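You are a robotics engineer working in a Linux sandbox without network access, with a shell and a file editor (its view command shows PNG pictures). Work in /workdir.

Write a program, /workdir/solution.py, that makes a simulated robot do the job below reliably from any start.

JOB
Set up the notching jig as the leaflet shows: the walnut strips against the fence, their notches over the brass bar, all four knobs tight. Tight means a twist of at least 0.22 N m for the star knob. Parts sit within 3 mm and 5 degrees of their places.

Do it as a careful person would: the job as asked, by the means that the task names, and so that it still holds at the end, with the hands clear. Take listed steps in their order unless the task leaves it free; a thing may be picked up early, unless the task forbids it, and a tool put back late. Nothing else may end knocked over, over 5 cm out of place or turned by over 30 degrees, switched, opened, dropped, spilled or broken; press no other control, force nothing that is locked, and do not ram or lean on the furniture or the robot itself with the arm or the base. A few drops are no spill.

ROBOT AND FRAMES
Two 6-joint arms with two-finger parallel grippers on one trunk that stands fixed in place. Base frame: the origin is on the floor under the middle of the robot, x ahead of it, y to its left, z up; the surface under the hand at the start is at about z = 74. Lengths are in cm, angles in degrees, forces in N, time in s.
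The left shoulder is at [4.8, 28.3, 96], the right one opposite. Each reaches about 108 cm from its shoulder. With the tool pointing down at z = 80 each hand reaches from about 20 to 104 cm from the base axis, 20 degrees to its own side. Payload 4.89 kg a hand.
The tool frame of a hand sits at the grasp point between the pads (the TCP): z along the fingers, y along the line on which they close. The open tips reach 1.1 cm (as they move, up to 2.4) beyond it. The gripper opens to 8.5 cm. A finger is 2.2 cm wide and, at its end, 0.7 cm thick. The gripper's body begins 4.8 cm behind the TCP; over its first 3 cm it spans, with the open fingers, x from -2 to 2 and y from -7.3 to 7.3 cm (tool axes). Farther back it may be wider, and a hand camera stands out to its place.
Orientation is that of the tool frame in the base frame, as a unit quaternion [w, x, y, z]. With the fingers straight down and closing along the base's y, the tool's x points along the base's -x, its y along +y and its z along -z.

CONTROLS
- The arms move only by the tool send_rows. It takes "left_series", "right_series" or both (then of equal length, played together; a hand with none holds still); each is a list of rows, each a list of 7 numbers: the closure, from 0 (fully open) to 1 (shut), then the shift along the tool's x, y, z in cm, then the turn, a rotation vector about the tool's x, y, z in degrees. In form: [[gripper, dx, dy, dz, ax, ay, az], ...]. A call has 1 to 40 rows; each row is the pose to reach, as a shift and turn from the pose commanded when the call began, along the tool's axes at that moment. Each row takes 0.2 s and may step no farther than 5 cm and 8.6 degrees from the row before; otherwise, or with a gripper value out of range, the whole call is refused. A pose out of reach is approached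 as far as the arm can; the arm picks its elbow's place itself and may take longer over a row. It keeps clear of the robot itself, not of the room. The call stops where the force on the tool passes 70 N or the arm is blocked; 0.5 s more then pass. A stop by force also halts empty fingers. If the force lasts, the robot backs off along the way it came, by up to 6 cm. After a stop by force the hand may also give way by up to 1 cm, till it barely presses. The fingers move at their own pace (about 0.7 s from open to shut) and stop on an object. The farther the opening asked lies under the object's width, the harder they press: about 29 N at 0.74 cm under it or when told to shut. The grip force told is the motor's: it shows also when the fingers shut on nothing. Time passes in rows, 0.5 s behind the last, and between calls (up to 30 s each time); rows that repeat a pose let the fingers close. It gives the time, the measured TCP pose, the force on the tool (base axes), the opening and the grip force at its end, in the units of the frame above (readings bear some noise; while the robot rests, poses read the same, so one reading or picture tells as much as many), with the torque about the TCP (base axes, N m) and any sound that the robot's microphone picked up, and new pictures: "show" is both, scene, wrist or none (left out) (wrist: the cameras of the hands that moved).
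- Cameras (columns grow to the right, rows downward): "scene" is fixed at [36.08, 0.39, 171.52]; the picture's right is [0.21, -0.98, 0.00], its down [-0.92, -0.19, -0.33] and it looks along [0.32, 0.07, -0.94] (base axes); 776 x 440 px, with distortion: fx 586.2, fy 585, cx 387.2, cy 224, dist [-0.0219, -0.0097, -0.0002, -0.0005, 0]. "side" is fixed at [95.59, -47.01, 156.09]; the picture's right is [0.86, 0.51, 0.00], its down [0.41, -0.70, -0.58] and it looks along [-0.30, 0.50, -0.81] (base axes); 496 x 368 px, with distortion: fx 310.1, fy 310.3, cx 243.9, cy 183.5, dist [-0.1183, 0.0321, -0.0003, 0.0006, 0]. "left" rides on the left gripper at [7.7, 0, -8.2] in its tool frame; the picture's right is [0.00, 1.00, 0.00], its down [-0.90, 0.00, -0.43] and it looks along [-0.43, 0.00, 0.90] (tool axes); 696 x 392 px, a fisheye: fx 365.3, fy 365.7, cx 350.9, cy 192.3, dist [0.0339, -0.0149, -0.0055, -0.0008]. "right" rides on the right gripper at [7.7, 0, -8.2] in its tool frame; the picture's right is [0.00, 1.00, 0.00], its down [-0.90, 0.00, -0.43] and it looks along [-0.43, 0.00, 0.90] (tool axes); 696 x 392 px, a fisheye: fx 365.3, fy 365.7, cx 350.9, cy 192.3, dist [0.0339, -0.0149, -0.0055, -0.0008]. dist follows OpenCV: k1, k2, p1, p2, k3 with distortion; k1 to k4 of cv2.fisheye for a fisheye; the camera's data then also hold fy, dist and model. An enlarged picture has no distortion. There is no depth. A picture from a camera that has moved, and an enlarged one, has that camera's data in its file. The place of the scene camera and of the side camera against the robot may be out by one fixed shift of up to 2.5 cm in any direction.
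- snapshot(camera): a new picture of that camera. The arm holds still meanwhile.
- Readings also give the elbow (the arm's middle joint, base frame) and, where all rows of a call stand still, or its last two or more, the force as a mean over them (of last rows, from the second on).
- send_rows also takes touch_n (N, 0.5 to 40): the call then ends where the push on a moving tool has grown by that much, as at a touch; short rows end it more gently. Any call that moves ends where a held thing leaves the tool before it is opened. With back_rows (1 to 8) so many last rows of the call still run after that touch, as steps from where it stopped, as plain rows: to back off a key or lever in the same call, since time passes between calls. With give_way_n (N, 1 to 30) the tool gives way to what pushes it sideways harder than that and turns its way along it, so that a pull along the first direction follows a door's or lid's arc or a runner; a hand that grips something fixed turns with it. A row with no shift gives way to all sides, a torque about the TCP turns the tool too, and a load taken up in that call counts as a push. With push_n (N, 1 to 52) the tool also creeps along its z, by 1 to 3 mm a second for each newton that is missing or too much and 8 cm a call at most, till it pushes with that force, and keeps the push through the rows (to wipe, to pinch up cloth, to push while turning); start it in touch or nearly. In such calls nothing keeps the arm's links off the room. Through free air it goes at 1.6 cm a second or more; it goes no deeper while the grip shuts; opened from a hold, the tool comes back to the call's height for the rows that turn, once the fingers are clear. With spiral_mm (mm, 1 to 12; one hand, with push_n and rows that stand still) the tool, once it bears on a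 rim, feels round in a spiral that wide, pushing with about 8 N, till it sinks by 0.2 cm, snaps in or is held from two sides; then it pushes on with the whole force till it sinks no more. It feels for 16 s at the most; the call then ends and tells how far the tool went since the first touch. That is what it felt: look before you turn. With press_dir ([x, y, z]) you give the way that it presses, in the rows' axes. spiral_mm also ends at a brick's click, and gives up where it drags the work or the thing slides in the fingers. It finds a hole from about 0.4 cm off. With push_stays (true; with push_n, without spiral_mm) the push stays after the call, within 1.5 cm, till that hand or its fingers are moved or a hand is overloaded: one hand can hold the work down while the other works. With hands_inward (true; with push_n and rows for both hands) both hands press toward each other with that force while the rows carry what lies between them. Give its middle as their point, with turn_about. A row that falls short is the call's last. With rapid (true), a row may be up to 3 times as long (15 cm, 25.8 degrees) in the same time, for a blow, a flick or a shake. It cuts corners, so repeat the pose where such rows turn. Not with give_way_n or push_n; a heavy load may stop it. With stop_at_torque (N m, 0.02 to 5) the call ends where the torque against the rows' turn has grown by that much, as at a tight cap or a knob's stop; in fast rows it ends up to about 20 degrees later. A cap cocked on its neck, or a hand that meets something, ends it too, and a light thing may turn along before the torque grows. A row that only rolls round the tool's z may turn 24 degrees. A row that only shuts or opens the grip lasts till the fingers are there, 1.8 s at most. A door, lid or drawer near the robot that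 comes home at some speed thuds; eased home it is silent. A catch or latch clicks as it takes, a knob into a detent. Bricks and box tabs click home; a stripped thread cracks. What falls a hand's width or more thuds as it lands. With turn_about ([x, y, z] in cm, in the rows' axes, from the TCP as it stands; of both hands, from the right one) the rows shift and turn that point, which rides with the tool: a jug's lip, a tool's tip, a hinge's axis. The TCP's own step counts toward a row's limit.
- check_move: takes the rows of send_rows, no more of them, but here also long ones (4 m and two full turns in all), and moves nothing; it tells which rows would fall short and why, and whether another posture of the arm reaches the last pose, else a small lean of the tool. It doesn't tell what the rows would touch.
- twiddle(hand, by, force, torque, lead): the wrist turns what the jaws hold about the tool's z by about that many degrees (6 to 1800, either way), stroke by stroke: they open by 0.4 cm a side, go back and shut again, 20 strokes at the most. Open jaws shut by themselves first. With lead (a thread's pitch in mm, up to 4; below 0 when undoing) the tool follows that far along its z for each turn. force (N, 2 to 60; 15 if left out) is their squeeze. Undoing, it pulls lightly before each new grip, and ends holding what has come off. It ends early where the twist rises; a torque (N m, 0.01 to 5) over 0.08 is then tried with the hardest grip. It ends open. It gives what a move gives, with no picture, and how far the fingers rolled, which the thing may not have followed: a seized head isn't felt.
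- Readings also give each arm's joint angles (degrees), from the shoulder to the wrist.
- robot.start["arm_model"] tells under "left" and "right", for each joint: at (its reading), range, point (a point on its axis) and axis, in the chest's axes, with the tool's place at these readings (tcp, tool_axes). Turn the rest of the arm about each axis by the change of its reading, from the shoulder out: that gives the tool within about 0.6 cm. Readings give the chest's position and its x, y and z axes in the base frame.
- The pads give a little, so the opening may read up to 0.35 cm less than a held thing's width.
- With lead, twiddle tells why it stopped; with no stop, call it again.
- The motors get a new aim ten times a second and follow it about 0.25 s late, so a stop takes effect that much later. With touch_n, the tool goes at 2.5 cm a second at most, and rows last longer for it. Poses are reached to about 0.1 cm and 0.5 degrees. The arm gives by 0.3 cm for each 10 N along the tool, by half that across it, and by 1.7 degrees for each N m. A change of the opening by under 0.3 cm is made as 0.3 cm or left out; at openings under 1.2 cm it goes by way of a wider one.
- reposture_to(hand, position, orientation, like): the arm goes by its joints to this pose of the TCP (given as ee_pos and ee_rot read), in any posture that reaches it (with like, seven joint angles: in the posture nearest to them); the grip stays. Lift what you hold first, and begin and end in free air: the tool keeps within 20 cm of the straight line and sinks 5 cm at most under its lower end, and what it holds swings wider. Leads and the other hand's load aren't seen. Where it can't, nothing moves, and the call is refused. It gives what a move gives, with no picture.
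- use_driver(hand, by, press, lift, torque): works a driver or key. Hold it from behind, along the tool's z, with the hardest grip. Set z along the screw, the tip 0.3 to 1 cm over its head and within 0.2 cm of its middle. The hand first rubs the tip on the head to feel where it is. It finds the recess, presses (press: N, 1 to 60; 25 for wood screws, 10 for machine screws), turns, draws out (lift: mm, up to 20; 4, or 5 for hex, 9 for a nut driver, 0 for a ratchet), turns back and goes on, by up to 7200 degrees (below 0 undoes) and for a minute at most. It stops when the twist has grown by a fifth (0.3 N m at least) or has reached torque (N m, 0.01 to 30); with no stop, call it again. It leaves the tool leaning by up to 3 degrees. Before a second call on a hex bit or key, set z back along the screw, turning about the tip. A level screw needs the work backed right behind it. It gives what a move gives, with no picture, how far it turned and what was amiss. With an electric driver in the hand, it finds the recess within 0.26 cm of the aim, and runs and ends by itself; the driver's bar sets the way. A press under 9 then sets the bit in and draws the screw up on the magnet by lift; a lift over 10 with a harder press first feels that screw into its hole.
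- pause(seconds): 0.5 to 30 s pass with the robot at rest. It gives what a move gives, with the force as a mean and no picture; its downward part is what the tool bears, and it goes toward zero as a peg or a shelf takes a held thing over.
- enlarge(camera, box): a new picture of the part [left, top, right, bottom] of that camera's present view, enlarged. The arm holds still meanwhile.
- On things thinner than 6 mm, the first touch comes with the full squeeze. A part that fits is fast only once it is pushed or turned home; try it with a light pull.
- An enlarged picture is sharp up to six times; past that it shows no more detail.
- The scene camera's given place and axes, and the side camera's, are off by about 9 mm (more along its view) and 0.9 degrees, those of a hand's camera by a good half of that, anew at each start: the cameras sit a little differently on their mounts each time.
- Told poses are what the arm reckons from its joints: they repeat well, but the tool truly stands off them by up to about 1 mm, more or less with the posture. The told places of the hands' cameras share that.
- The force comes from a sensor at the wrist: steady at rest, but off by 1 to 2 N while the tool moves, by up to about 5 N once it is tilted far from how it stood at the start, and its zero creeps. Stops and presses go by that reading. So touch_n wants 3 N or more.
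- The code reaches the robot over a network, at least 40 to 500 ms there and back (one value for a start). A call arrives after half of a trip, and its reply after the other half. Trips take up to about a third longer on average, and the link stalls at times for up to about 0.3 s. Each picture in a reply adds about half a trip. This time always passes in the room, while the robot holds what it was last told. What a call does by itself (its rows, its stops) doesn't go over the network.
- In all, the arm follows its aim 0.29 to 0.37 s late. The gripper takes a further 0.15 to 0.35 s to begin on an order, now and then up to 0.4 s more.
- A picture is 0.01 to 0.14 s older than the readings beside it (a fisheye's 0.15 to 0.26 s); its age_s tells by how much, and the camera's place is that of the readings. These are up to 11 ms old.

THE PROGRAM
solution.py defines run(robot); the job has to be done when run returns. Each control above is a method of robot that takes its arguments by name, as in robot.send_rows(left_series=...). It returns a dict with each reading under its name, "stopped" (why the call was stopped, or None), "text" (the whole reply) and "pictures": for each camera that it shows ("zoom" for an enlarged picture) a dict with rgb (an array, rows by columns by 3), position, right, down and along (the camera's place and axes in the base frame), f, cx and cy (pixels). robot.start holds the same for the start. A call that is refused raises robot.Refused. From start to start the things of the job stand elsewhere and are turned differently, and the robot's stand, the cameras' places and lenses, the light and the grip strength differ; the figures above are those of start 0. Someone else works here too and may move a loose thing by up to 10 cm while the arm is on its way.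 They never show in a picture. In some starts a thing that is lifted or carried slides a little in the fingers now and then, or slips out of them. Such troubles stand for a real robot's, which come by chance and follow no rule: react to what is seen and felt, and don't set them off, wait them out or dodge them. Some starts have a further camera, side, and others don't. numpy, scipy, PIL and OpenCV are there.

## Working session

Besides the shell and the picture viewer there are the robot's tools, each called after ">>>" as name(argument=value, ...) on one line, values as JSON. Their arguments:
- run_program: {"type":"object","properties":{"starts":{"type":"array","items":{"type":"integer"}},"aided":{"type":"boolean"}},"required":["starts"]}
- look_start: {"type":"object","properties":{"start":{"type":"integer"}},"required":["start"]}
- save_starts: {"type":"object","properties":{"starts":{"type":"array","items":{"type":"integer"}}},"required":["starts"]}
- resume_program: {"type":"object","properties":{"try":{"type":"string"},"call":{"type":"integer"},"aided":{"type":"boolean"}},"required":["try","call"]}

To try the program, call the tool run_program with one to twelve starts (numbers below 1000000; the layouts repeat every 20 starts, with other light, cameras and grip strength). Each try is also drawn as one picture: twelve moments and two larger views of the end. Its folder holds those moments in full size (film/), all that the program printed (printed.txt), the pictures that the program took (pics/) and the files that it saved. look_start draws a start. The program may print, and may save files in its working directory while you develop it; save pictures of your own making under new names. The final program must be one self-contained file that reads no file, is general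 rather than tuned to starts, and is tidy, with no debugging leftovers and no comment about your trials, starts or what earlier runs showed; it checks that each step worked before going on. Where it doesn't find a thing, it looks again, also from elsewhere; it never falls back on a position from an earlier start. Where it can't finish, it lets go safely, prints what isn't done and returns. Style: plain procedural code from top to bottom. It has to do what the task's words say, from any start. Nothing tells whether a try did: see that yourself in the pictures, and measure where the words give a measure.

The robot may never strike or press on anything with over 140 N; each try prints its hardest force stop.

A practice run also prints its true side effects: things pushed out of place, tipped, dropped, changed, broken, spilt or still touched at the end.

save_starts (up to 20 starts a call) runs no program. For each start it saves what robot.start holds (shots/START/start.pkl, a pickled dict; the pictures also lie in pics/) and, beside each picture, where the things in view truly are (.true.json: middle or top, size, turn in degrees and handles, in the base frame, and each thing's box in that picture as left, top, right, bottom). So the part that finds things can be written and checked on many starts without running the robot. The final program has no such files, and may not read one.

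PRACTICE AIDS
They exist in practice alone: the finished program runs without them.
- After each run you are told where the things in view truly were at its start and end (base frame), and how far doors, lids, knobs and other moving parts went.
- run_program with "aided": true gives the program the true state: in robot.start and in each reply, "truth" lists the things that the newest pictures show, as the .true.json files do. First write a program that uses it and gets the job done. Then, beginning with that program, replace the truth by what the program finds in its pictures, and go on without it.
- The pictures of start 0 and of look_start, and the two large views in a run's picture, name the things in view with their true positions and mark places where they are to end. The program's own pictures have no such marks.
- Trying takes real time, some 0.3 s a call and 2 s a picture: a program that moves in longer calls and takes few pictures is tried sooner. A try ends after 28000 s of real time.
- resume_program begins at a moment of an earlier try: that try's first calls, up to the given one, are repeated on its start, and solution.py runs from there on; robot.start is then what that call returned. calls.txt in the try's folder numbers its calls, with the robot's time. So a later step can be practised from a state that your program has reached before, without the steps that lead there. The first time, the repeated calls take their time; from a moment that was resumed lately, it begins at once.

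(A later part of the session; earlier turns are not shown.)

```bash
cd /workdir; cat src/b_see.py src/c_find.py
```

```text
# ---------------------------------------------------------------- cameras

def make_view(camera, picture):
    """A picture with its camera's told pose (axes as columns) and, for a hand, the fingers that are in its way."""
    view = dict(picture, camera=camera, blocks=[])
    u, _, vt = np.linalg.svd(np.array([picture["right"], picture["down"], picture["along"]], float).T)
    view["told"] = np.array(picture["position"], float), u @ vt
    view["smooth"] = cv2.GaussianBlur(np.float32(picture["rgb"] * S["gain"][camera]), (0, 0), 0.8)
    if camera in HANDS:
        view["tool"] = tool(camera)
        view["blocks"] = finger_blocks(camera)
    return view


def finger_blocks(hand):
    """Boxes (pose, low corner, high corner) that hold the fingers and the gripper's body."""
    half, tip = gap(hand) / 2, tip_depth(gap(hand))
    boxes = [((-2.2, -7.5, -16), (2.2, 7.5, -4.6))]
    for sign in (1, -1):
        for low, high in (((-1.25, half - 0.03, -5), (1.25, half + 1.0, tip + 0.15)),
                          ((-1.5, half + 0.6, -5), (1.5, half + 2.4, tip - 1.8))):
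            corners = np.array([low, high]) * (1, sign, 1)
            boxes.append((corners.min(0), corners.max(0)))
    return [(tool(hand), np.array(low, float), np.array(high, float)) for low, high in boxes]


def camera_pose(view, correction=None):
    """The told pose, put right by a shift and turn on the mount (6 numbers) and a shift in the base frame."""
    if correction is None:
        correction = S["correction"][view["camera"]]
    position, rotation = chain(view["told"], (correction[:3], turn(correction[3:])))
    return position + S["camera shift"][view["camera"]], rotation


def project(view, points, correction=None):
    position, rotation = camera_pose(view, correction)
    local = (np.asarray(points, float) - position) @ rotation
    depth = np.maximum(local[..., 2], 1e-3)
    x, y = local[..., 0] / depth, local[..., 1] / depth
    k, r2 = view.get("dist"), x * x + y * y
    if k is not None and view["model"] == "fisheye":
        radius = np.sqrt(r2) + 1e-12
        angle = np.arctan(radius)
        scale = angle * np.polyval([*k[::-1], 1], angle ** 2) / radius
        x, y = x * scale, y * scale
    elif k is not None:
        scale = np.polyval([k[4], k[1], k[0], 1], np.minimum(r2, 1.2))
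        x, y = (x * scale + 2 * k[2] * x * y + k[3] * (r2 + 2 * x * x),
                y * scale + k[2] * (r2 + 2 * y * y) + 2 * k[3] * x * y)
    return np.stack([view["f"] * x + view["cx"], view.get("fy", view["f"]) * y + view["cy"]], -1)


def in_picture(view, pixels, margin=2):
    height, width = view["rgb"].shape[:2]
    return ((pixels > margin) & (pixels < (width - 1 - margin, height - 1 - margin))).all(-1)


def hidden(view, points, blocks=()):
    """Which points lie behind the fingers or behind other boxes."""
    eye = camera_pose(view)[0]
    behind = np.zeros(points.shape[:-1], bool)
    for (position, rotation), low, high in [*view["blocks"], *blocks]:
        origin, rays = (eye - position) @ rotation, (points - eye) @ rotation + 1e-9
        a, b = (low - origin) / rays, (high - origin) / rays
        enter, leave = np.minimum(a, b).max(-1), np.maximum(a, b).min(-1)
        behind |= (enter < leave) & (enter < 0.997) & (leave > 0)
    return behind


def colours_at(view, points, blocks=()):
    """The colours of those points that the view shows."""
    pixels = project(view, points)
    columns, rows = np.round(pixels[in_picture(view, pixels) & ~hidden(view, points, blocks)]).astype(int).T
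    return view["smooth"][rows, columns]


def pixel_size(view, point):
    return np.linalg.norm(point - camera_pose(view)[0]) / view["f"]


def snapshot(camera):
    return make_view(camera, call("snapshot", camera=camera)["pictures"][camera])


def close_up(hand, point, radius):
    """An enlarged picture of what lies within the radius of the point."""
    view = dict(S["lens"][hand], told=chain(tool(hand), S["mount"][hand]))
    height, width = view["rgb"].shape[:2]
    half = np.clip(radius / pixel_size(view, point), 60, height / 2 - 2)
    middle = np.clip(project(view, point), half, (width - half, height - half))
    box = [int(value) for value in (*(middle - half), *(middle + half))]
    return make_view(hand, call("enlarge", camera=hand, box=box)["pictures"]["zoom"])


def viewpoint(hand, point, distance, yaw=0.0, pitch=0.0, above=0.0):
    """The tool's pose at which the camera has the point so many degrees above its picture's middle."""
    rotation = pointing_down(yaw, pitch)
    seen = chain(S["mount"][hand], (distance * turn(above, 0, 0) @ UP, np.eye(3)))[0]
    return np.array(point, float) - rotation @ seen, rotation


# ---------------------------------------------------------------- shapes
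# A shape is an array of samples of its edges: point, tangent and the normals of the two faces that meet there.

def edge(start, end, normal_a, normal_b, spacing, least=3):
    start, end = np.array(start, float), np.array(end, float)
    count = max(least, int(np.linalg.norm(end - start) / spacing))
    return [(start + share * (end - start), unit(end - start), normal_a, normal_b)
            for share in (np.arange(count) + 1) / (count + 1)]


def outline(corners, z, spacing):
    """A closed line that is drawn on a level face."""
    return [sample for a, b in zip(corners, np.roll(corners, -1, 0))
            for sample in edge((*a, z), (*b, z), UP, UP, spacing)]


def rectangle(x0, x1, y0, y1):
    return np.array([(x0, y0), (x1, y0), (x1, y1), (x0, y1)], float)


def round_points(x, y, z, radius, count, ripple):
    """Points and tangents of a level circle; with a ripple, of a six-pointed star."""
    angles = (np.arange(count) + 0.5) * 2 * np.pi / count
    reach = radius + ripple * np.cos(6 * angles)
    points = np.stack([x + reach * np.cos(angles), y + reach * np.sin(angles), np.full(count, z)], 1)
    return points, unit(np.roll(points, -1, 0) - np.roll(points, 1, 0))


def ring(x, y, z, radius, count=16, ripple=0.0, normal=UP):
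    """A round line that is drawn on a level face."""
    return [(point, way, normal, normal) for point, way in zip(*round_points(x, y, z, radius, count, ripple))]


def drum(top, bottom, radius, count, ripple=0.0):
    """The edges of a round body that show only where they make its outline."""
    samples = []
    points, ways = round_points(0, 0, 0, radius, count, ripple)
    for point, way, next_way in zip(points, ways, np.roll(ways, -1, 0)):
        outward = np.cross(way, UP)
        samples += [(point + top * UP, way, outward, UP), (point + bottom * UP, way, outward, -UP)]
        samples += edge(point + bottom * UP, point + top * UP, outward, np.cross(next_way, UP), 0.3)
    return samples


def prism(profile, half_width, spacing):
    """The edges of an anticlockwise (x, z) profile that is drawn out along y."""
    corners = np.array([(x, 0, z) for x, z in profile], float)
    across, samples = np.array([0.0, 1.0, 0.0]), []
    normals = np.cross(across, unit(np.roll(corners, -1, 0) - corners))
    for i, corner in enumerate(corners):
        following = corners[(i + 1) % len(corners)]
        for side in (across, -across):
            samples += edge(corner + half_width * side, following + half_width * side, normals[i], side, spacing, 7)
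        samples += edge(corner - half_width * across, corner + half_width * across, normals[i - 1], normals[i],
                        min(spacing, half_width / 3))
    return samples


def block(half_length, half_width, height, spacing):
    return prism([(-half_length, -height), (half_length, -height), (half_length, 0), (-half_length, 0)],
                 half_width, spacing)


# Each thing has its origin on its top face, at its middle or its hole, and its length along x.
# The board alone is longer in y: its x runs from the hold-down studs toward the fence.
BOARD_HEIGHT = 2.0
STUD_TOP = 4.6
FENCE_STUDS = [(5.6, 11.2), (5.6, -11.2)]
ARM_STUDS = [(-2.0, 7.2), (-2.0, -7.2)]
SLOT = rectangle(-2.65, 3.45, -0.325, 0.325)
MARK = rectangle(-3.02, 8.0, -3.9, -3.3)
ARM_PROFILE = [(-4.2, -3.2), (-2.8, -3.2), (-2.8, -1.2), (5.2, -1.2), (5.2, -0.3), (4.7, 0), (-4.2, 0)]
STRIP_PROFILE = [(-10.8, -2), (-0.33, -2), (-0.33, -1), (0.33, -1), (0.33, -2), (10.8, -2), (10.8, 0), (-10.8, 0)]
SHAPES = {
    "board": outline(rectangle(-8, 8, -15.5, 15.5), 0, 1.0) + outline(SLOT, 0, 0.4) + outline(MARK, 0, 0.6),
    "fence": block(15, 2.1, 3.2, 0.8) + [sample for x in (-11.2, 11.2) for sample in ring(x, 0, 0, 0.45)],
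    "bar": prism(rectangle(-2.98, 2.98, -1.68, -0.025), 0.275, 0.25),
    "strip": prism(STRIP_PROFILE, 0.35, 0.5),
    "arm": prism(ARM_PROFILE, 1.2, 0.4) + ring(0, 0, 0, 0.45) + ring(0, 0, -1.2, 0.45, normal=-UP),
    "knob": (ring(0, 0, 0, 0.5, 24) + ring(0, 0, 0, 0.655, 48, 0.1) + ring(0, 0, -2.4, 0.44, 24, normal=-UP)
             + drum(-0.12, -1.3, 1.71, 72, 0.25) + drum(-1.55, -2.4, 1.04, 36)),
}
SHAPES = {kind: np.array(samples, float) for kind, samples in SHAPES.items()}
BOXES = {
    "board": [((-8, -15.5, -2), (8, 15.5, 0))],
    "fence": [((-15, -2.1, -3.2), (15, 2.1, 0))],
    "bar": [((-3, -0.3, -1.7), (3, 0.3, 0))],
    "strip": [((-10.8, -0.35, -2), (10.8, 0.35, 0))],
    "arm": [((-4.2, -1.2, -1.2), (4.7, 1.2, 0)), ((-4.2, -1.2, -3.2), (-2.8, 1.2, -1.2))],
    "knob": [((-1.1, -1.4, -1.5), (1.1, 1.4, 0)), ((-1.5, -0.55, -1.5), (1.5, 0.55, 0)),
             ((-0.7, -0.7, -2.4), (0.7, 0.7, -1.5))],
}
SYMMETRY = {"board": 360, "fence": 180, "bar": 180, "strip": 180, "arm": 360, "knob": 60}


def middle_of(kind, pose):
    low, high = BOXES[kind][0]
    return place_points(pose, (np.array(low) + high) / 2)


def bottom_of(kind, pose):
    """The height of the part's lowest point."""
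    return place_points(pose, SHAPES[kind][:, 0])[:, 2].min()


def blocks_of(kind, pose, grown=0.0):
    return [(pose, np.array(low) - grown, np.array(high) + grown) for low, high in BOXES[kind]]


def placed_blocks():
    return [box for kind, pose in [("board", S["board"])] + S["placed"] for box in blocks_of(kind, pose, -0.02)]


# ---------------------------------------------------------------- fitting shapes to pictures

def visible_samples(view, kind, pose, blocks):
    shape = SHAPES[kind]
    points = place_points(pose, shape[:, 0])
    sight = unit(camera_pose(view)[0] - points)
    facing = np.sort(np.einsum("nij,nj->ni", shape[:, 2:] @ pose[1].T, sight), axis=1)
    sharp = (shape[:, 2] == shape[:, 3]).all(1) | (kind != "knob")
    shown = (sharp & (facing[:, 0] > 0.2)) | ((facing[:, 0] < 0) & (facing[:, 1] > 0))
    shown &= in_picture(view, project(view, points), 5)
    return shape[shown & ~hidden(view, points, [*blocks, *blocks_of(kind, pose, -0.04)])]


def find_edges(view, pose, samples, reach):
    """For each sample: the nearby edge in the picture, the normal it was sought along, and its contrast."""
    points = place_points(pose, samples[:, 0])
    pixels = project(view, points)
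    along = unit(project(view, points + 0.02 * samples[:, 1] @ pose[1].T) - pixels)
    normals = along[:, ::-1] * (-1, 1)
    steps = np.arange(-reach - 1.5, reach + 1.51, 0.5)
    profile = 0
    for slide in (-1.5, 0, 1.5):
        grid = ((pixels + slide * along)[:, None] + steps[:, None] * normals[:, None]).astype(np.float32)
        profile += cv2.remap(view["smooth"], grid, None, cv2.INTER_LINEAR, borderMode=cv2.BORDER_REPLICATE) / 3
    slope, steps = np.linalg.norm(profile[:, 4:] - profile[:, :-4], axis=2), steps[2:-2]
    before, middle, after = slope[:, :-2], slope[:, 1:-1], slope[:, 2:]
    peaks = middle * ((middle >= after) & (middle > before))
    best = np.arange(len(pixels)), np.argmax(np.sqrt(peaks) * np.exp(-0.5 * (steps[1:-1] / reach) ** 2), axis=1)
    fine = 0.5 * (before[best] - after[best]) / np.minimum(before[best] - 2 * middle[best] + after[best], -1e-6)
    offsets = steps[1:-1][best[1]] + 0.5 * np.clip(fine, -1, 1)
    return pixels + offsets[:, None] * normals, normals, peaks[best]


def fit_numbers(kind, views, model, spread, reaches, blocks=()):
    """Finds the numbers, each near zero within its spread, at which model(numbers) -> (pose, camera correction)
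    lays the shape on the pictures' edges. Gives them with the share of the visible samples that lie on an edge."""
    spread, numbers, share = np.array(spread, float), np.zeros(len(spread)), 0.0
    for reach in reaches:
        pose, correction = model(numbers)
        matches, shown = [], 0
        for view in views:
            if correction is not None:
                S["correction"][view["camera"]] = correction
            samples = visible_samples(view, kind, pose, blocks)
            if len(samples):
                size = pixel_size(view, place_points(pose, samples[:, 0].mean(0)))
                pixels = max(2.5, reach / size)
                found, normals, contrast = find_edges(view, pose, samples, pixels)
                good = contrast > 5
                matches.append((view, samples[good, 0], found[good], normals[good], max(0.6, pixels / 4),
                                max(1.2, 0.06 / size)))
                shown += len(samples)
        if sum(len(match[1]) for match in matches) < 10:
            return numbers, 0.0

        def misses(values):
            at, fix = model(values)
            return np.concatenate([((project(view, place_points(at, points), fix) - found) * normals).sum(1)
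                                   for view, points, found, normals, _, _ in matches])

        scale, near = (np.concatenate([np.full(len(match[1]), match[i]) for match in matches]) for i in (4, 5))
        miss = misses(numbers)
        slopes = np.stack([(misses(numbers + 1e-3 * axis) - miss) / 1e-3 for axis in np.eye(len(spread))], 1)
        change = np.zeros(len(spread))
        for _ in range(8):
            weights = 0.25 / (scale ** 2 + (miss + slopes @ change) ** 2)
            change = -np.linalg.solve(slopes.T @ (weights[:, None] * slopes) + np.diag(spread ** -2),
                                      slopes.T @ (weights * miss) + numbers / spread ** 2)
        numbers = numbers + change
        share = np.sum(np.abs(miss + slopes @ change) < near) / shown
    return numbers, share


def fit(kind, pose, views, spread, reaches=(0.5, 0.3, 0.15, 0.08, 0.05), blocks=(), axes=None):
    """The pose near the given one that fits the pictures, and how well it does (0 to 1).
    The spread tells how far it may be off: three shifts and three turns along the axes (those of the base)."""
    axes = np.eye(3) if axes is None else axes

    def model(numbers):
        return (pose[0] + axes @ numbers[:3], turn(axes @ numbers[3:]) @ pose[1]), None

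    numbers, share = fit_numbers(kind, views, model, spread, reaches, blocks)
    return model(numbers)[0], share


def best_fit(kind, guesses, views, spread, enough=2.0, **options):
    """The best of the fits that start from the guesses; stops at one that is good enough."""
    best = guesses[0], 0.0
    for guess in guesses:
        best = max(best, fit(kind, guess, views, spread, **options), key=lambda result: result[1])
< truncated lines 307-419 >
...nd


def looks_like(kind, views, pose, blocks=()):
    """How much of the part, were it at this pose, shows the right stuff in the pictures (0 to 1)."""
    low, high = np.array(BOXES[kind][0]) + np.array([[0.15], [-0.15]])
    inside = np.stack(np.meshgrid(*map(np.linspace, low, high, (12, 2, 4))), -1).reshape(-1, 3)
    points = place_points(pose, spine_of(kind) if kind == "knob" else inside)
    if kind == "bar":
        points = points[points[:, 2] > points[:, 2].max() - 0.15] + 0.15 * UP
    colours = np.vstack([colours_at(view, points, blocks) for view in views])
    return material(kind, np.log(colours + 15)).mean() if len(colours) else 0.0


# ---------------------------------------------------------------- finding the board

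LYING = (0.5, 0.5, 0.01, 0.02, 0.02, 2)
BOARD_COLOUR = np.array([1.14, 1.0, 0.745])


def board_in(view, middle, size):
    """The board in a picture whose camera is only roughly placed, or None."""
    guesses = [(position, rotation @ turn_z(yaw)) for _, (position, rotation) in search("board", view, middle, size, 4)
               for yaw in (0, 180)]
    (position, rotation), share = best_fit("board", guesses, [view], (2, 2, 2, 0.5, 0.5, 3), 0.93,
                                           reaches=(0.9, 0.7, 0.5, 0.3, 0.2, 0.15))
    print("board_in", np.round(share, 2))  #dev
    return level((*position[:2], middle[2]), heading(rotation)) if share > 0.88 else None


def find_board():
    """Finds the board roughly: in the first pictures, else by looking over the table with a hand."""
    middle = np.array([68.0, 0.0, S["table"] + BOARD_HEIGHT])
    for camera, picture in S["robot"].start["pictures"].items():
        S["board"] = board_in(make_view(camera, picture), middle, 30)
        if S["board"]:
            return
    park("left")
    for spot in middle + np.array([(0, 0, 0), (-8, -20, 0), (-8, 20, 0), (-20, 0, 0)]):
        move("right", viewpoint("right", spot, 42, 0, 5), rest=2)
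        S["board"] = board_in(snapshot("right"), spot, 25)
        if S["board"]:
            return
    raise Failed("the board is nowhere to be seen")


def balance_colours(hand, views):
    """Takes the colour cast out of the hand's camera, going by the board in the view where it glares least."""
    points = place_points(S["board"], [(x, y, 0) for x in range(-7, 8) for y in range(-14, 15)])
    colour = min((np.median(colours_at(view, points), axis=0) for view in views), key=sum)
    S["gain"][hand] = S["gain"][hand] * BOARD_COLOUR * colour[1] / colour


def calibrate(hand):
    """Looks at the board from several sides to learn how the camera sits on this hand, and where the board is."""
    park(OTHER[hand])
    views = []
    for aside, yaw, pitch, distance in ((0, 0, 15, 34), (12, 0, -5, 22), (0, 0, -20, 24), (0, 50, 10, 26),
                                        (0, 100, -5, 21), (-12, 0, -5, 22), (0, -100, -5, 21), (0, -50, 10, 26)):
        point = on_board(0, aside * SIDE[hand], 0)[0]
        move(hand, viewpoint(hand, point, distance, yaw * SIDE[hand], pitch), rest=2)
        views.append(close_up(hand, point, 20))
        if len(views) == 1:
            S["board"] = board_in(views[0], point, 14) or S["board"]
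    terms = np.vstack([np.hstack([view["tool"][1], np.eye(3)]) for view in views])
    offsets = np.concatenate([view["told"][0] - view["tool"][0] for view in views])
    mount, drift = np.split(np.linalg.lstsq(terms, offsets, rcond=None)[0], 2)
    S["mount"][hand] = mount, S["mount"][hand][1]
    S["camera shift"][hand] = -drift
    board = S["board"]

    def model(numbers):
        return (board[0] + numbers[:3], turn_z(numbers[3]) @ board[1]), numbers[4:]

    numbers, share = fit_numbers("board", views, model, (1, 1, 1, 2, 1, 1, 1, 1, 1, 1),
                                 (1.2, 1.0, 0.7, 0.4, 0.25, 0.12, 0.08, 0.05))
    if share < 0.8:
        S["correction"][hand] = np.zeros(6)
        raise Failed("the %s camera does not make out the board" % hand)
    S["board"], S["correction"][hand] = model(numbers)
    balance_colours(hand, views)
    report("calibrated", "board", S["board"], share, views[0], extra=S["gain"][hand])  #dev
    return S["board"][0]


def get_bearings():
    """Finds the board, and makes both hands and their cameras agree on where it is."""
    find_board()
    difference = -calibrate("right") + calibrate("left")
    if np.linalg.norm(difference) < 0.25:
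        S["shift"]["right"] = S["shift"]["right"] + difference
        S["camera shift"]["right"] = S["camera shift"]["right"] + difference
    S["table"] = S["board"][0][2] - BOARD_HEIGHT


def set_board(board):
    change = chain(board, inverse(S["board"]))
    S["placed"] = [(kind, chain(change, pose)) for kind, pose in S["placed"]]
    S["board"] = board


def look_at_board(hand, load=()):
    """Measures the board from above; gives the picture. The load is what the hand holds: (kind, pose in the hand)."""
    for distance in (31, 42, 36):
        middle = S["board"][0]
        travel(hand, viewpoint(hand, middle, distance, 0, 0, 9), middle[2] + 11, rest=2)
        view = close_up(hand, middle, 20) if distance == 31 else snapshot(hand)
        if load:
            view["blocks"] += blocks_of(load[0], chain(tool(hand), load[1]), 0.4)
        before, best = S["board"], (S["board"], 0.0)
        for guess in [before] + [pose for _, pose in search("board", view, middle, 14, 3)]:
            set_board(guess)
            best = max(best, fit("board", guess, [view], LYING, blocks=placed_blocks()), key=lambda result: result[1])
            if best[1] > 0.85:
                break
        set_board(best[0] if best[1] > 0.7 else before)
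        report("board", "board", best[0], best[1], view, before, placed_blocks())  #dev
        if best[1] > 0.7:
            return view
    raise Failed("the board is not to be made out")


# ---------------------------------------------------------------- finding loose parts

# How a part may rest, as (roll about its length, slope toward +x): the right way up, and fallen over.
STANDING = {"fence": [(0, 0)], "bar": [(0, 0)], "strip": [(0, 0)], "arm": [(0, 14), (0, 0)], "knob": [(0, 0)]}
FALLEN = {"fence": [(90, 0)], "bar": [(90, 0), (30, 0), (-30, 0)], "strip": [(90, 0), (28, 0), (-28, 0), (180, 0)],
          "arm": [(90, 0), (-90, 0), (180, 0)], "knob": [(54, 0), (90, 0), (135, 0), (180, 0)]}
# How high above the table it may rest: on the table, in a holder, on a holder, on the board, and askew on these.
SUPPORTS = (0, 0.65, 1.15, 2.0, 2.65)
LEAST_SCORE = {"fence": 0.45, "bar": 0.28, "strip": 0.28, "arm": 0.42, "knob": 0.45}
RADIUS = {"fence": 17.0, "bar": 5.0, "strip": 13.0, "arm": 7.0, "knob": 3.5}
# Where to look, in the board's frame: first round it, then farther out and on it.
NEAR_SPOTS = [(0, 26), (-20, 26), (-16, 0), (-12, -26), (10, -28)]
FAR_SPOTS = [(8, 30), (-10, 38), (-24, 14), (0, 0), (-24, -14), (-20, -38), (0, -38), (18, -32)]


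def overview(hand, spot):
    travel(hand, viewpoint(hand, spot, 32, 0, 10 if spot[0] < 80 else 0, 5), S["table"] + 13, opening=FULL_GAP, rest=2)
    return snapshot(hand)


def rest_turn(roll, slope):
    return turn(0, slope, 0) @ turn(roll, 0, 0)


def may_lie_at(view, point):
    """Whether a loose part may lie here: not in the jig, not in the leaflet behind it, not on the next bench."""
    x, y, _ = from_board(point)
    mounted = [box for kind, pose in S["placed"] for box in blocks_of(kind, pose, 0.3)]
    return abs(y) < 50 and not (x > 12 and -14 < y < 26) and not hidden(dict(view, blocks=[]), point[None], mounted)[0]


def candidates(kind, view, spot, size, rests):
    """Likely poses of loose parts of this kind, best first, as (score, pose)."""
    over_board = np.all(np.abs(from_board(spot)[:2]) < (9, 16.5))
    floor = np.array([spot[0], spot[1], S["table"] + (BOARD_HEIGHT if over_board else 0.35)])
    if kind == "knob":
        found = [(score, level(point + 0.75 * UP)) for score, point in dark_spots(view, floor + UP, size)]
    else:
        found = [result for rest in rests for result in search(kind, view, floor, size, 6, rest_turn(*rest))]
    return [(score, pose) for score, pose in sorted(found, key=lambda result: -result[0])
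            if score > LEAST_SCORE[kind] and may_lie_at(view, middle_of(kind, pose))]


def survey(spots, rests):
    """Looks over the table and notes where parts seem to lie; rests tells for each kind how they may."""
    for x, y in spots:
        spot = on_board(x, y, 0)[0]
        view = overview(hand_for(spot), spot)
        for kind in rests:
            S["seen"][kind] += [(score, middle_of(kind, pose))
                                for score, pose in candidates(kind, view, spot + (3, 0, 0), 19, rests[kind])]
    for kind in rests:
        distinct = []
        for score, point in sorted(S["seen"][kind], key=lambda sighting: -sighting[0]):
            if all(np.linalg.norm((point - other)[:2]) > 2.5 for _, other in distinct):
                distinct.append((score, point))
        S["seen"][kind] = distinct[:6]
        print("seen", kind, [(round(a, 2), b[:2].round().tolist()) for a, b in S["seen"][kind]])  #dev


def resting_poses(kind, pose, view):
    """The ways in which a part may rest so that it shows in the view about as at this pose."""
    eye, middle = camera_pose(view)[0], middle_of(kind, pose)
    rotations = [pose[1], turn_z(180) @ pose[1]] if kind in ("strip", "arm") else [pose[1]]
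    if kind == "knob":
        rotations = [turn_z(yaw) @ rest_turn(*rest) for rest in STANDING[kind] + FALLEN[kind]
                     for yaw in (range(0, 360, 30) if rest[0] % 180 else (0, 20, 40))]
    poses = []
    for support in SUPPORTS:
        for rotation in rotations:
            inner = middle_of(kind, (np.zeros(3), rotation))
            height = S["table"] + support + inner[2] - bottom_of(kind, (np.zeros(3), rotation))
            poses.append((eye + (middle - eye) * (height - eye[2]) / (middle[2] - eye[2]) - inner, rotation))
    return poses


def fit_resting(kind, pose, views, rough=False):
    """As fit, for a loose part: its foot may be hidden in a holder, and it must look like one and not be in the table."""
    holder = (level((0, 0, bottom_of(kind, pose))), np.array([-200, -200, -5]), np.array([200, 200, 0.55]))
    sunk = kind in ("bar", "strip") and lean(pose[1]) < 12 and holder[0][0][2] > S["table"] + 0.3
    blocks = placed_blocks() + [holder] * bool(sunk)
    if rough:
        pose, share = fit(kind, pose, views, (0.5, 0.5, 0.01, 0.3, 0.3, 5), (0.5, 0.3, 0.15), blocks)
    else:
        pose, share = fit(kind, pose, views, (0.3, 0.3, 0.1, 1, 1, 3), (0.15, 0.1, 0.08, 0.05), blocks)
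    return pose, share * looks_like(kind, views, pose, blocks) * (bottom_of(kind, pose) > S["table"] - 0.45)


def neighbours(kind, pose):
    """Poses that are easily mistaken for this one."""
    along, middle = pose[1][:, 0], middle_of(kind, pose)
    shifts = [x * along for x in (-1.4, -0.7, 0.7, 1.4)]
    shifts += [y * np.cross(UP, along) + z * UP for y in (-1.2, -0.6, 0, 0.6, 1.2) for z in (-0.6, 0, 0.6)]
    rolls = {sign * roll for roll, _ in STANDING[kind] + FALLEN[kind] for sign in (1, -1)}
    turns = [turn(roll - roll_of(pose), 0, 0) for roll in sorted(rolls)]
    if kind == "knob":
        turns = [turn(25, 0, 0), turn(-25, 0, 0), turn(0, 25, 0), turn(0, -25, 0), turn_z(30)]
    return ([(pose[0] + shift, pose[1]) for shift in shifts]
            + [(middle - middle_of(kind, (np.zeros(3), pose[1] @ each)), pose[1] @ each) for each in turns])


def best_rest(kind, guesses, views):
    """The pose that fits the pictures best, from any of the guesses or near the best of them, and how well it does."""
    def merit(result):
        return result[1] - 0.06 * (abs(roll_of(result[0])) > 10)

    best = guesses[0], 0.0
    for _ in range(3):
        rough = sorted((fit_resting(kind, guess, views, True) for guess in guesses), key=merit)
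        best = max([best] + [fit_resting(kind, pose, views) for pose, _ in rough[-6:]], key=merit)
        guesses = neighbours(kind, best[0])
    return best


def side_views(hand, kind, point):
    """Close pictures of a part at this point, from two sides."""
    views = []
    for yaw in away_from_leaflet(point) + np.array([-50, 50]):
        goal = viewpoint(hand, point, 16 + 0.7 * RADIUS[kind], yaw, 0, 5)
        venture(hand, goal, opening=4.7 if kind == "knob" else FULL_GAP)
        views.append(close_up(hand, point, RADIUS[kind] + 1))
    return views


def examine(hand, kind, guesses, view):
    """Looks at a place from two more sides; gives (hand, the part's pose, the pictures), or None if none is there."""
    views = [view] + side_views(hand, kind, middle_of(kind, guesses[0]))
    pose, share = best_rest(kind, guesses, views)
    report("look", kind, pose, share, views[-1], extra=(looks_like(kind, views, pose), roll_of(pose)))  #dev
    mounted = any(np.linalg.norm(middle_of(kind, pose) - middle_of(*part)) < 0.5 for part in S["placed"])
    return (hand, pose, views) if share > 0.55 and not mounted else None


def places_to_look(kind):
    """Where such parts were seen; then where a new look round the table shows some."""
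    for spots in ([], NEAR_SPOTS, FAR_SPOTS):
        survey(spots, {kind: STANDING[kind] + FALLEN[kind]})
        while S["seen"][kind]:
            yield S["seen"][kind].pop(0)[1]


def appeal(kind, score, pose, spot):
    """Parts that stand, are near the spot and have not given trouble come first."""
    point = middle_of(kind, pose)
    awkward = sum(np.linalg.norm((point - other)[:2]) < 1.5 for other in S["awkward"])
    return score + 0.1 * (pose[1][2, 2] > 0.95) - 0.01 * np.linalg.norm(point - spot) - 0.2 * awkward


def locate(kind):
    """Finds a loose part of this kind; gives the hand that is over it, its pose and the pictures of it."""
    rejected = []
    for spot in places_to_look(kind):
        hand = hand_for(spot)
        for _ in range(3):
            view = overview(hand, spot)
            options = candidates(kind, view, spot, 13, STANDING[kind] + FALLEN[kind])
            poses = [pose for _, pose in sorted(options, key=lambda option: -appeal(kind, *option, spot))
                     if all(np.linalg.norm((middle_of(kind, pose) - other)[:2]) > 1 for other in rejected)]
            if not poses:
                break
            point = middle_of(kind, poses[0])
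            alike = [pose for pose in poses if np.linalg.norm((middle_of(kind, pose) - point)[:2]) < 2][:5]
            found = examine(hand, kind, [rest for pose in alike for rest in resting_poses(kind, pose, view)], view)
            if found:
                S["seen"][kind] = [(score, other) for score, other in [(0.5, spot)] + S["seen"][kind]
                                   if np.linalg.norm((other - middle_of(kind, found[1]))[:2]) > 2]
                return found
            rejected.append(point)
    raise Failed("no loose %s is to be seen" % kind)
```

```bash
cd /workdir; sed -n 300,309p src/b_see.py; sed -n 1,116p src/c_find.py
```

```text
def best_fit(kind, guesses, views, spread, enough=2.0, **options):
    """The best of the fits that start from the guesses; stops at one that is good enough."""
    best = guesses[0], 0.0
    for guess in guesses:
        best = max(best, fit(kind, guess, views, spread, **options), key=lambda result: result[1])
        if best[1] >= enough:
            break
    return best


# ---------------------------------------------------------------- searching pictures

CELL = {"board": 0.3, "fence": 0.2, "bar": 0.1, "strip": 0.12, "arm": 0.15, "knob": 0.12}


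def plan_view(view, middle, size, cell):
    """A level square round the middle as seen from straight above: its points, their shades, and which are seen."""
    steps = np.arange(-size, size, cell)
    points = middle + np.stack(np.meshgrid(steps, steps, [0.0], indexing="ij"), -1)[:, :, 0]
    pixels = project(view, points)
    colours = cv2.remap(view["smooth"], pixels.astype(np.float32), None, cv2.INTER_LINEAR,
                        borderMode=cv2.BORDER_REPLICATE)
    return points, np.log(colours + 15), in_picture(view, pixels) & ~hidden(view, points)


def edge_maps(shades, seen):
    """For edges that run in each of 18 directions: how clearly one passes through each cell."""
    gx, gy = np.gradient(cv2.GaussianBlur(shades, (0, 0), 0.7), axis=(0, 1))
    xx, xy, yy = ((a * b).sum(-1) for a, b in ((gx, gx), (gx, gy), (gy, gy)))
    strength = np.sqrt(xx + yy) + 1e-6
    clear = seen * np.minimum(strength / 0.08, 1) * (strength / cv2.dilate(strength, np.ones((5, 5)))) ** 0.7
    return [(clear * ((xx * s * s - 2 * xy * s * c + yy * c * c) / strength ** 2) ** 6).astype(np.float32)
            for c, s in ((np.cos(angle), np.sin(angle)) for angle in np.radians(np.arange(0, 180, 10)))]


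def ramp(values, low, high):
    return np.clip((values - low) / (high - low), 0, 1)


def material(kind, shades):
    """How much each colour looks like the stuff that this kind of thing is made of."""
    red, green, blue = np.moveaxis(shades, -1, 0)
    if kind == "board":
        return np.ones_like(red)
    if kind == "knob":
        return ramp(np.maximum(np.abs(2 * green - red - blue - 0.05) / 0.12, np.abs(red - blue - 0.07) / 0.25), 1.7, 0.7)
    if kind == "strip":
        return ramp(red - green, 0.02, 0.08) * ramp(red + blue - 2 * green, -0.14, -0.06)
    warm = ramp(red - green, -0.08, -0.02)
    if kind == "bar":
        yellow, glaring = ramp(green - blue, 0.42, 0.58), ramp(np.exp(green), 205, 235)
        return warm * (0.4 + 0.6 * np.maximum(yellow, glaring))
    return warm


def spine_of(kind):
    """Points along the part's middle; for the knob, round its hole."""
    if kind == "knob":
        return round_points(0, 0, -0.7, 1.1, 16, 0)[0]
    low, high = np.array(BOXES[kind][0])
    return np.linspace(0.95 * low, 0.95 * high, 16) * (1, 0, 0) + (0, 0, (low[2] + high[2]) / 2)


def search(kind, view, middle, size, count=6, rest=np.eye(3)):
    """The poses that agree best with the picture, with their scores. The part is turned as the rest says,
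    and the lowest point of its shape is at the middle's height."""
    shape = SHAPES[kind] @ rest.T
    samples = shape[shape[:, 2:, 2].max(1) > 0.8]
    samples = samples[np.linspace(0, len(samples) - 1, min(70, len(samples))).astype(int)]
    centre = (samples[:, 0].min(0) + samples[:, 0].max(0)) / 2
    centre[2] = np.median(samples[:, 0, 2])
    samples[:, 0] -= centre
    spine = spine_of(kind) @ rest.T - centre
    lengthwise = np.abs(samples[:, 1, 0]) > 0.7
    side = np.where(lengthwise, samples[:, 0, 1], samples[:, 0, 0]) > 0
    groups = [(samples[(lengthwise == long) & (side == which)], 0.3 if long else 0.2)
              for long in (True, False) for which in (True, False)]
    radius, cell = np.linalg.norm(samples[:, 0], axis=1).max(), CELL[kind]
    margin = int(radius / cell) + 2
    top = middle + (centre[2] - shape[:, 0, 2].min()) * UP
    points, shades, seen = plan_view(view, top, size + margin * cell, cell)
    maps, stuff, inner = edge_maps(shades, seen), material(kind, shades), len(points) - 2 * margin

    def shifted(cells, offset):
        i, j = np.round(offset[:2] / cell).astype(int) + margin
        return cells[i:i + inner, j:j + inner]

    best, yaws = np.zeros((2, inner, inner), np.float32)
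    for yaw in np.arange(0, SYMMETRY[kind], min(5, np.degrees(1.5 * cell / radius))):
        score = sum(shifted(stuff, point) for point in spine @ turn_z(yaw).T) / len(spine)
        for group, weight in groups:
            score *= (sum(shifted(maps[round(np.degrees(np.arctan2(way[1], way[0])) / 10) % 18], point)
                          for point, way in group[:, :2] @ turn_z(yaw).T) / len(group)) ** weight
        yaws[score > best] = yaw
        best = np.maximum(best, score)
    found = []
    for _ in range(count):
        i, j = np.unravel_index(np.argmax(best), best.shape)
        found.append((float(best[i, j]), chain(level(points[i + margin, j + margin], yaws[i, j]), (-centre, rest))))
        reach = 0.5 * radius * turn_z(yaws[i, j])[1::-1, 0] / cell
        cv2.line(best, np.int32((j, i) - reach), np.int32((j, i) + reach), 0, int(2.4 / cell))
    return found


def dark_spots(view, middle, size, count=6):
    """Where the picture shows a dark patch as big as a knob, as (score, point)."""
    cell = CELL["knob"]
    points, shades, seen = plan_view(view, middle, size + 3, cell)
    darker = cv2.medianBlur(np.uint8(40 * shades[..., 1]), int(4 / cell) * 2 + 1) / 40 - shades[..., 1]
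    dark = np.float32(seen * material("knob", shades) * ramp(darker, -0.3, -0.1) * np.clip(0.7 + darker, 0.7, 1))
    reach = cell * np.hypot(*np.mgrid[-26:27, -26:27])
    body, round_it = (cv2.filter2D(dark, -1, part / part.sum()) for part in (reach < 1.5, abs(reach - 2.7) < 0.4))
    best, found = body * (1 - round_it) ** 2, []
    for _ in range(count):
        i, j = np.unravel_index(np.argmax(best), best.shape)
        found.append((float(best[i, j]), points[i, j]))
        cv2.circle(best, (int(j), int(i)), int(2.6 / cell), 0, -1)
    return found


def looks_like(kind, views, pose, blocks=()):
    """How much of the part, were it at this pose, shows the right stuff in the pictures (0 to 1)."""
    low, high = np.array(BOXES[kind][0]) + np.array([[0.15], [-0.15]])
    inside = np.stack(np.meshgrid(*map(np.linspace, low, high, (12, 2, 4))), -1).reshape(-1, 3)
```

```bash
cd /workdir; cat src/d_pick.py; cat src/dev.py src/exp.py
```

```text
# ---------------------------------------------------------------- picking up

# Width and height of each part where it is gripped, and how far the fingers reach down its sides.
SECTION = {"fence": (4.2, 3.2), "bar": (0.6, 1.7), "strip": (0.7, 2.0), "arm": (2.4, 1.2), "knob": (3.5, 2.4)}
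GRIP_DEPTH = {"fence": 2.5, "bar": 0.72, "strip": 1.15, "arm": 1.15, "knob": 1.4}
# Where along a part it may be gripped; and where, if it is to be passed on, by the giving and the taking hand.
GRIP_OFFSETS = {"fence": (0, -2.5, 2.5), "bar": (0, -1.4, 1.4), "strip": (-4,), "arm": (0, -1.3, 1.3), "knob": (0,)}
PASS_OFFSETS = {"fence": (2.5, -2.5), "bar": (1.8, -1.8), "strip": (2.5, -2.5), "arm": (3.0, -0.8)}
KNOB_TIPS = 3.9
SLACK = 1.2


def quarter_turns(kind, pose):
    """By how many quarter turns the part has fallen over."""
    return int(pose[1][2, 2] < 0.9) if kind == "knob" else int(np.round(roll_of(pose) / 90))


def section(kind, quarters):
    if kind == "knob" and quarters:
        return KNOB_TIPS, KNOB_TIPS
    return SECTION[kind][::-1] if quarters % 2 else SECTION[kind]


def top_face(kind, pose, quarters):
    """The frame of the face that is on top after so many quarter turns of the part."""
    middle = chain(pose, (-SECTION[kind][1] / 2 * UP, turn(-90 * quarters, 0, 0)))
    return chain(middle, level(section(kind, quarters)[1] / 2 * UP))


def grip_pose(kind, pose, offset=0.0, quarters=0, yaw=0.0):
    width, height = section(kind, quarters)
    above = tip_depth(width) - min(GRIP_DEPTH[kind], height + 0.2)
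    return chain(top_face(kind, pose, quarters), (np.array([offset, 0, above]), turn_z(yaw) @ FINGERS_DOWN))


def backed_off(grip, distance):
    return grip[0] - distance * grip[1][:, 2], grip[1]


def squared(kind, pose):
    """The pose that a part which leans sideways comes to as the fingers shut on it."""
    quarters = quarter_turns(kind, pose)
    foot = place_points(top_face(kind, pose, quarters), -section(kind, quarters)[1] * UP)
    back = turn((90 * quarters - roll_of(pose)) * pose[1][:, 0])
    return foot + back @ (pose[0] - foot), back @ pose[1]


def standing_grips(kind, pose):
    for yaw in range(0, 360, SYMMETRY[kind]):
        named = squared(kind, (pose[0], pose[1] @ turn_z(yaw)))
        for offset in GRIP_OFFSETS[kind]:
            yield named, grip_pose(kind, named, offset)


def passing_grips(hand, kind, pose):
    """Grips on a fallen part that leave its top, or else a side, turned toward the other hand."""
    named = squared(kind, pose)
    for offset in PASS_OFFSETS[kind][:1 if kind == "arm" else 2]:
        for yaw in (0, 180):
            grip = grip_pose(kind, named, offset, quarter_turns(kind, pose), yaw)
            if SIDE[hand] * named[1][:, 2] @ grip[1][:, 1] < 0.5:
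                yield named, grip


def tilting_grips(pose):
    """Grips on the tips of a fallen knob from which tilting the hand, camera upward, brings its top up."""
    axis, tips = pose[1][:, 2], middle_of("knob", pose)
    tips[2] = max(tips[2] - 0.8, bottom_of("knob", pose) + 0.45)
    yaws = [np.degrees(np.arctan2(-axis[1], -axis[0]))] if axis[2] > -0.95 else heading(pose[1]) + np.arange(30, 360, 60)
    for yaw in yaws:
        yield pose, backed_off((tips, pointing_down(yaw, -15)), tip_depth(KNOB_TIPS))


def clutter(view, grip, opening):
    """How much of the room that the open fingers need shows something else than the bare table (0 to 1)."""
    tips = backed_off(grip, 0.5 - tip_depth(opening))
    points, shades, _ = plan_view(view, tips[0], 8, 0.2)
    tint = shades[..., 0] - shades[..., 1]
    room = [(x, side * (opening / 2 + y), 0) for x in np.linspace(-1.4, 1.4, 7)
            for y in np.linspace(0, 1.5, 5) for side in (1, -1)]
    cells = np.round((place_points(tips, room) - points[0, 0]) / 0.2).astype(int)
    return ramp(tint[cells[:, 0], cells[:, 1]] - np.percentile(tint, 15), 0.05, 0.12).mean()


def grips(hand, kind, pose, view, opening):
    """The ways to grip the part, the easiest first, as (the tool's pose, the part's pose in the hand)."""
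    if not quarter_turns(kind, pose):
        ways = standing_grips(kind, pose)
    else:
        ways = tilting_grips(pose) if kind == "knob" else passing_grips(hand, kind, pose)
    middle, options = wrist_middle(hand, pose[0]), []
    for named, grip in ways:
        held = chain(inverse(grip), named)
        swing = wrap(heading(grip[1]) - middle)
        grip = grip[0], turn_z(np.clip(swing, -171, 171) - swing) @ grip[1]
        awry = abs(swing - away_from_leaflet(pose[0]))
        options.append((clutter(view, grip, opening) + abs(held[0][0]) / 25 + awry / 1000 + (awry > 100), grip, held))
    return [option[1:] for option in sorted(options, key=lambda option: option[0])]


def holds(hand, width):
    return abs(gap(hand) - width) < 0.1 * width + 0.2


def take(hand, kind, pose, views):
    """Shuts the fingers on the part; gives its pose in the hand."""
    width, height = section(kind, quarter_turns(kind, pose))
    skew = 0 if kind == "knob" else abs(wrap(roll_of(pose), 90))
    opening = width + SLACK + 2 * height * np.sin(np.radians(skew))
    S["last seen"] = middle_of(kind, pose)
    for grip, held in grips(hand, kind, pose, views[0], opening)[:3]:
        above = backed_off(grip, GRIP_DEPTH[kind] + 3)
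        if not venture(hand, raised(above, max(0, S["table"] + 11 - above[0][2])), above, opening=opening):
            continue
        view = close_up(hand, middle_of(kind, pose) if RADIUS[kind] < 10 else grip[0], RADIUS[kind] + 1)
        share = fit_resting(kind, pose, [view])[1]
        report("still", kind, pose, share, view)  #dev
        if share < 0.3:
            raise Failed("the %s is no longer where it was seen" % kind)
        move(hand, grip, step=0.4, touch_n=4)
        short = (grip[0] - tool(hand)[0]) @ grip[1][:, 2]
        if short < 0.55:
            break
        move(hand, above)
    else:
        S["awkward"].append(S["last seen"])
        raise Failed("there is no room for the fingers round the %s" % kind)
    if short > 0.15:
        move(hand, backed_off(tool(hand), 0.1))
    set_fingers(hand, 0)
    if not holds(hand, width):
        S["awkward"].append(S["last seen"])
        raise Failed("the fingers missed the %s" % kind)
    S["held"] = hand, tool(hand)
    return held[0] + (grip[0] - tool(hand)[0]) @ grip[1][:, 2] * UP, held[1]


def lift(hand, kind, distance):
    """Draws the part up; lets go of it if it hangs on to something heavier."""
    nudge(hand, 0.35 * UP, rest=1)
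    start = tool(hand)
    if move(hand, raised(start, distance), step=0.5, touch_n=6):
        move(hand, raised(start, -0.3), step=0.3, touch_n=15)
        S["held"] = None
        S["awkward"].append(S["last seen"])
        raise Failed("the %s does not come free" % kind)


def let_go(hand, slack=SLACK):
    set_fingers(hand, min(FULL_GAP, gap(hand) + slack))
    if S["held"] and S["held"][0] == hand:
        S["held"] = None
    clear = backed_off(tool(hand), 4)
    move(hand, clear, raised(clear, max(0, S["table"] + 12 - clear[0][2])), step=2)


def put_down():
    """Sets the held part down at the place that was noted for it, and lets go."""
    hand, place = S["held"]
    travel(hand, raised(place, 1.2), S["table"] + 13, step=2.5)
    move(hand, raised(place, -0.5), step=0.3, touch_n=4)
    let_go(hand)


def free_hands():
    """Puts down what is still held, opens the fingers and lifts both hands clear."""
    if S["held"] and gap(S["held"][0]) < 0.3:
        S["last seen"], S["held"] = tool(S["held"][0])[0], None
    for hand in HANDS:
        if tool(hand)[0][2] < S["table"] + 16 and not (S["held"] and S["held"][0] == hand):
            let_go(hand)
            park(hand)
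    if S["held"]:
        put_down()


# ---------------------------------------------------------------- setting a fallen part upright

# The board's front edge stays free, and serves as a level place to set things down on.
CLEAR_SPOT = (-5.6, 0, 0)


def note_place(hand, kind, held, rotation):
    """Notes the tool's pose, turned like this, at which the held part rests on the board's front edge."""
    part = chain((np.zeros(3), rotation), held)
    middle = middle_of(kind, part)
    S["last seen"] = on_board(*CLEAR_SPOT)[0]
    S["held"] = hand, (S["last seen"] - (middle[0], middle[1], bottom_of(kind, part)), rotation)


def pass_over(giver, kind, held):
    """Passes the part to the other hand, which takes it a quarter turn nearer to upright."""
    taker = OTHER[giver]
    leaning = {hand: turn(-45 * SIDE[hand], 0, 0) @ FINGERS_DOWN for hand in HANDS}
    middle = middle_of(kind, chain((np.zeros(3), leaning[giver]), held))
    travel(giver, (on_board(-13, 0, 8)[0] - middle, leaning[giver]), S["table"] + 13, step=2.5, rest=2)
    part = chain(tool(giver), held)
    offset = PASS_OFFSETS[kind][int(chain(inverse(part), tool(giver))[0][0] > 0)]
    quarters, grip = max(((quarters, grip_pose(kind, part, offset, quarters, yaw))
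                          for quarters in range(4) for yaw in (0, 180)),
                         key=lambda option: np.sum(option[1][1] * leaning[taker]))
    width = section(kind, quarters)[0]
    travel(taker, backed_off(grip, 7), S["table"] + 16, opening=width + 2 * SLACK)
    if move(taker, grip, step=0.5, touch_n=5) and np.linalg.norm(tool(taker)[0] - grip[0]) > 0.4:
        raise Failed("the %s hand does not get round the %s" % (taker, kind))
    set_fingers(taker, 0)
    if not holds(taker, width):
        raise Failed("the %s hand missed the %s" % (taker, kind))
    note_place(taker, kind, chain(inverse(grip), part), pointing_down(heading(S["board"][1]) - 90 * SIDE[taker]))
    let_go(giver)
    park(giver)


def pick_up(kind, found):
    """Lifts the part that was found, or else any such part, after setting it upright if it has fallen over.
    Gives the hand and the part's pose in it."""
    for _ in range(5):
        hand, pose, views = found or locate(kind)
        held = take(hand, kind, pose, views)
        lift(hand, kind, 1.7)
        if not quarter_turns(kind, pose):
            return hand, held
        if kind == "knob":
            tilt = min(np.degrees(np.arccos(max(pose[1][2, 2], -1))), 77)
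            note_place(hand, kind, held, pointing_down(-168 * SIDE[hand], tilt - 15))
        else:
            pass_over(hand, kind, held)
        put_down()
        S["seen"][kind].insert(0, (1.0, S["last seen"]))
        found = None
    raise Failed("the %s does not stay upright" % kind)


# ======== dev
import time, pickle, os, traceback
np.set_printoptions(precision=2, suppress=True, linewidth=200)
_print=print
_LOGF=[]
def print(*a,**k):
    if not _LOGF: _LOGF.append(open('log.txt','w'))
    _print(*a,file=_LOGF[0],flush=True)
def say(*a):
    print(*a); _print(*a)
_call=call
VERB=[True]
def call(name, **a):
    r=_call(name, **a)
    S['n']=S.get('n',0)+1; S['clock']=r.get('clock',S.get('clock'))
    if 'truth' in r and r.get('pictures'): S['truth']=r['truth']
    if name not in('snapshot','enlarge','check_move') and VERB[0]:
        h=a.get('hand') or ('left' if 'left_series' in a else 'right')
        o={k:v for k,v in a.items() if not k.endswith('series') and k!='hand'}
        extra=[l for l in r['text'].split('\n') if not l.startswith(('clock','left_','right_','chest','left joints','right joints'))]
        p,R=tool(h)
        print(f"  #{S['n']} {r.get('clock')} {name[:4]} {h[0]} {o or ''} p{p} y{heading(R):.1f} l{lean(R):.1f} F{force(h)} T{S['now'][h+'_torque']} g{gap(h)}/{S['now'][h+'_finger_force']}", ' | '.join(extra).replace('the force on the tool changed by as much as was asked; the commanded pose now lies on the row','TOUCH').replace('s line, as far along as the tool got','')[:400])
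    return r
_mv=make_view
def make_view(c,p):
    v=_mv(c,p); v['n']=S.get('n',0); return v
def truth(name,t=None): return [x for x in (t or S.get('truth') or S['robot'].start['truth']) if name in x['name']]
def tell(name='',cam='scene'):
    call('snapshot',camera=cam)
    for x in truth(name): print('   TRUE',x['name'],x['centre'],x['yaw'],x['tilt'],{k:v for k,v in x.items() if k not in('name','centre','size','yaw','tilt','foot_top_z','box')} or '')
def fp(p): return f"{p[0]} y{heading(p[1]):.2f} t{turn_vector(turn_z(-heading(p[1]))@p[1])[:2]}"
def draw(view,kind,pose,name,blocks=()):
    im=view['rgb'].copy(); s=visible_samples(view,kind,pose,blocks)
    if len(s):
        q=project(view,place_points(pose,s[:,0])); f,n,c=find_edges(view,pose,s,3)
        for a,b,k in zip(q,f,c): cv2.circle(im,tuple(int(t) for t in np.round(a*8)),10,(0,80,255) if k>5 and np.linalg.norm(a-b)<1.5 else (255,0,0),-1,cv2.LINE_AA,3)
    cv2.imwrite(name+'.jpg',im[...,::-1])
def save_state(name='state'):
    pickle.dump({k:v for k,v in S.items() if k not in('robot',)},open(name+'.pkl','wb'))
def load_state(path):
    st=pickle.load(open(path,'rb')); now=S['now']; S.update(st); S['now']=now
    for h in HANDS:
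        if S['now'][h+'_finger_force']<5: S['closure'][h]=float(np.clip(1-gap(h)/8.5,0,1))
        else: S['closure'][h]=1.0
def resume(robot,path):
    S.clear(); S.update(pickle.load(open(path,'rb'))); S['robot']=robot
    call('pause',seconds=0.5)
def nearest_truth(kind,pose):
    c=[p for k,p in map(true_pose,S.get('truth') or []) if k==kind]
    if not c: return ''
    p=min(c,key=lambda p:np.linalg.norm(p[0]-pose[0]))
    return f"ERR{pose[0]-p[0]} {wrap(heading(pose[1])-heading(p[1]),SYMMETRY[kind]):.0f}"
def debug_stop():
    S['troubles']=S.get('troubles',0)+1
    for h in HANDS:
        if tool(h)[0][2]<100: cv2.imwrite(f"t{S['n']:03d}_{h}.jpg",snapshot(h)['rgb'][...,::-1])
    cv2.imwrite(f"t{S['n']:03d}_scene.jpg",snapshot('scene')['rgb'][...,::-1])
    for x in S.get('truth') or []:
        if true_pose(x)[0]: print('   TRUE',x['name'][:12],x['centre'],x['yaw'],x['tilt'] or '')
    if S['troubles']>MAXT[0]: raise KeyboardInterrupt
MAXT=[7]
def report(tag,kind,pose,share,view,ref=None,blocks=(),extra=''):
    print(f"{tag} #{S['n']} {kind} {fp(pose)} q={share:.2f}", ('d='+fp(chain(inverse(ref),pose))) if ref is not None else '', np.round(extra,2) if not isinstance(extra,str) else '', nearest_truth(kind,pose) if kind else '')
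    if view is not None: draw(view,kind,pose,f"d{view['n']:03d}_{tag}_{kind}",blocks)
def true_pose(t):
    n=t['name']; c=np.array(t['centre'],float); y=t['yaw']
    if 'board' in n: return 'board',level(c-(0,0,1.3),y+90)
    if 'fence' in n: return 'fence',level(c+(0,0,1.6),y)
    if 'bar' in n and 'brass' in n: return 'bar',level(c+(0,0,.85),y+90)
    if 'walnut' in n: return 'strip',level(c+(0,0,1),y)
    if 'knob' in n: return 'knob',level(c+(0,0,1.2),y+30)
    if 'hold-down' in n:
        R=turn_z(y+90)@turn(0,t['tilt'],0); return 'arm',(c+R@[-.5,0,1.6],R)
    return None,None
def run(robot):
    start_up(robot); i=-1
    try:
        get_bearings()
        survey(NEAR_SPOTS, STANDING)
        for i,(name,*step) in enumerate(STEPS):
            save_state(f'state{i}'); print('STEP',i,name,'after call',S['n'],'clock',S.get('clock'))
            do_step(*step)
        for h in HANDS: park(h)
        say('DONE troubles',S.get('troubles',0))
    except KeyboardInterrupt: say('ABORT at',i)
    except Failed as e: say('FAILED at',i,e)
    except Exception: say(traceback.format_exc())
```

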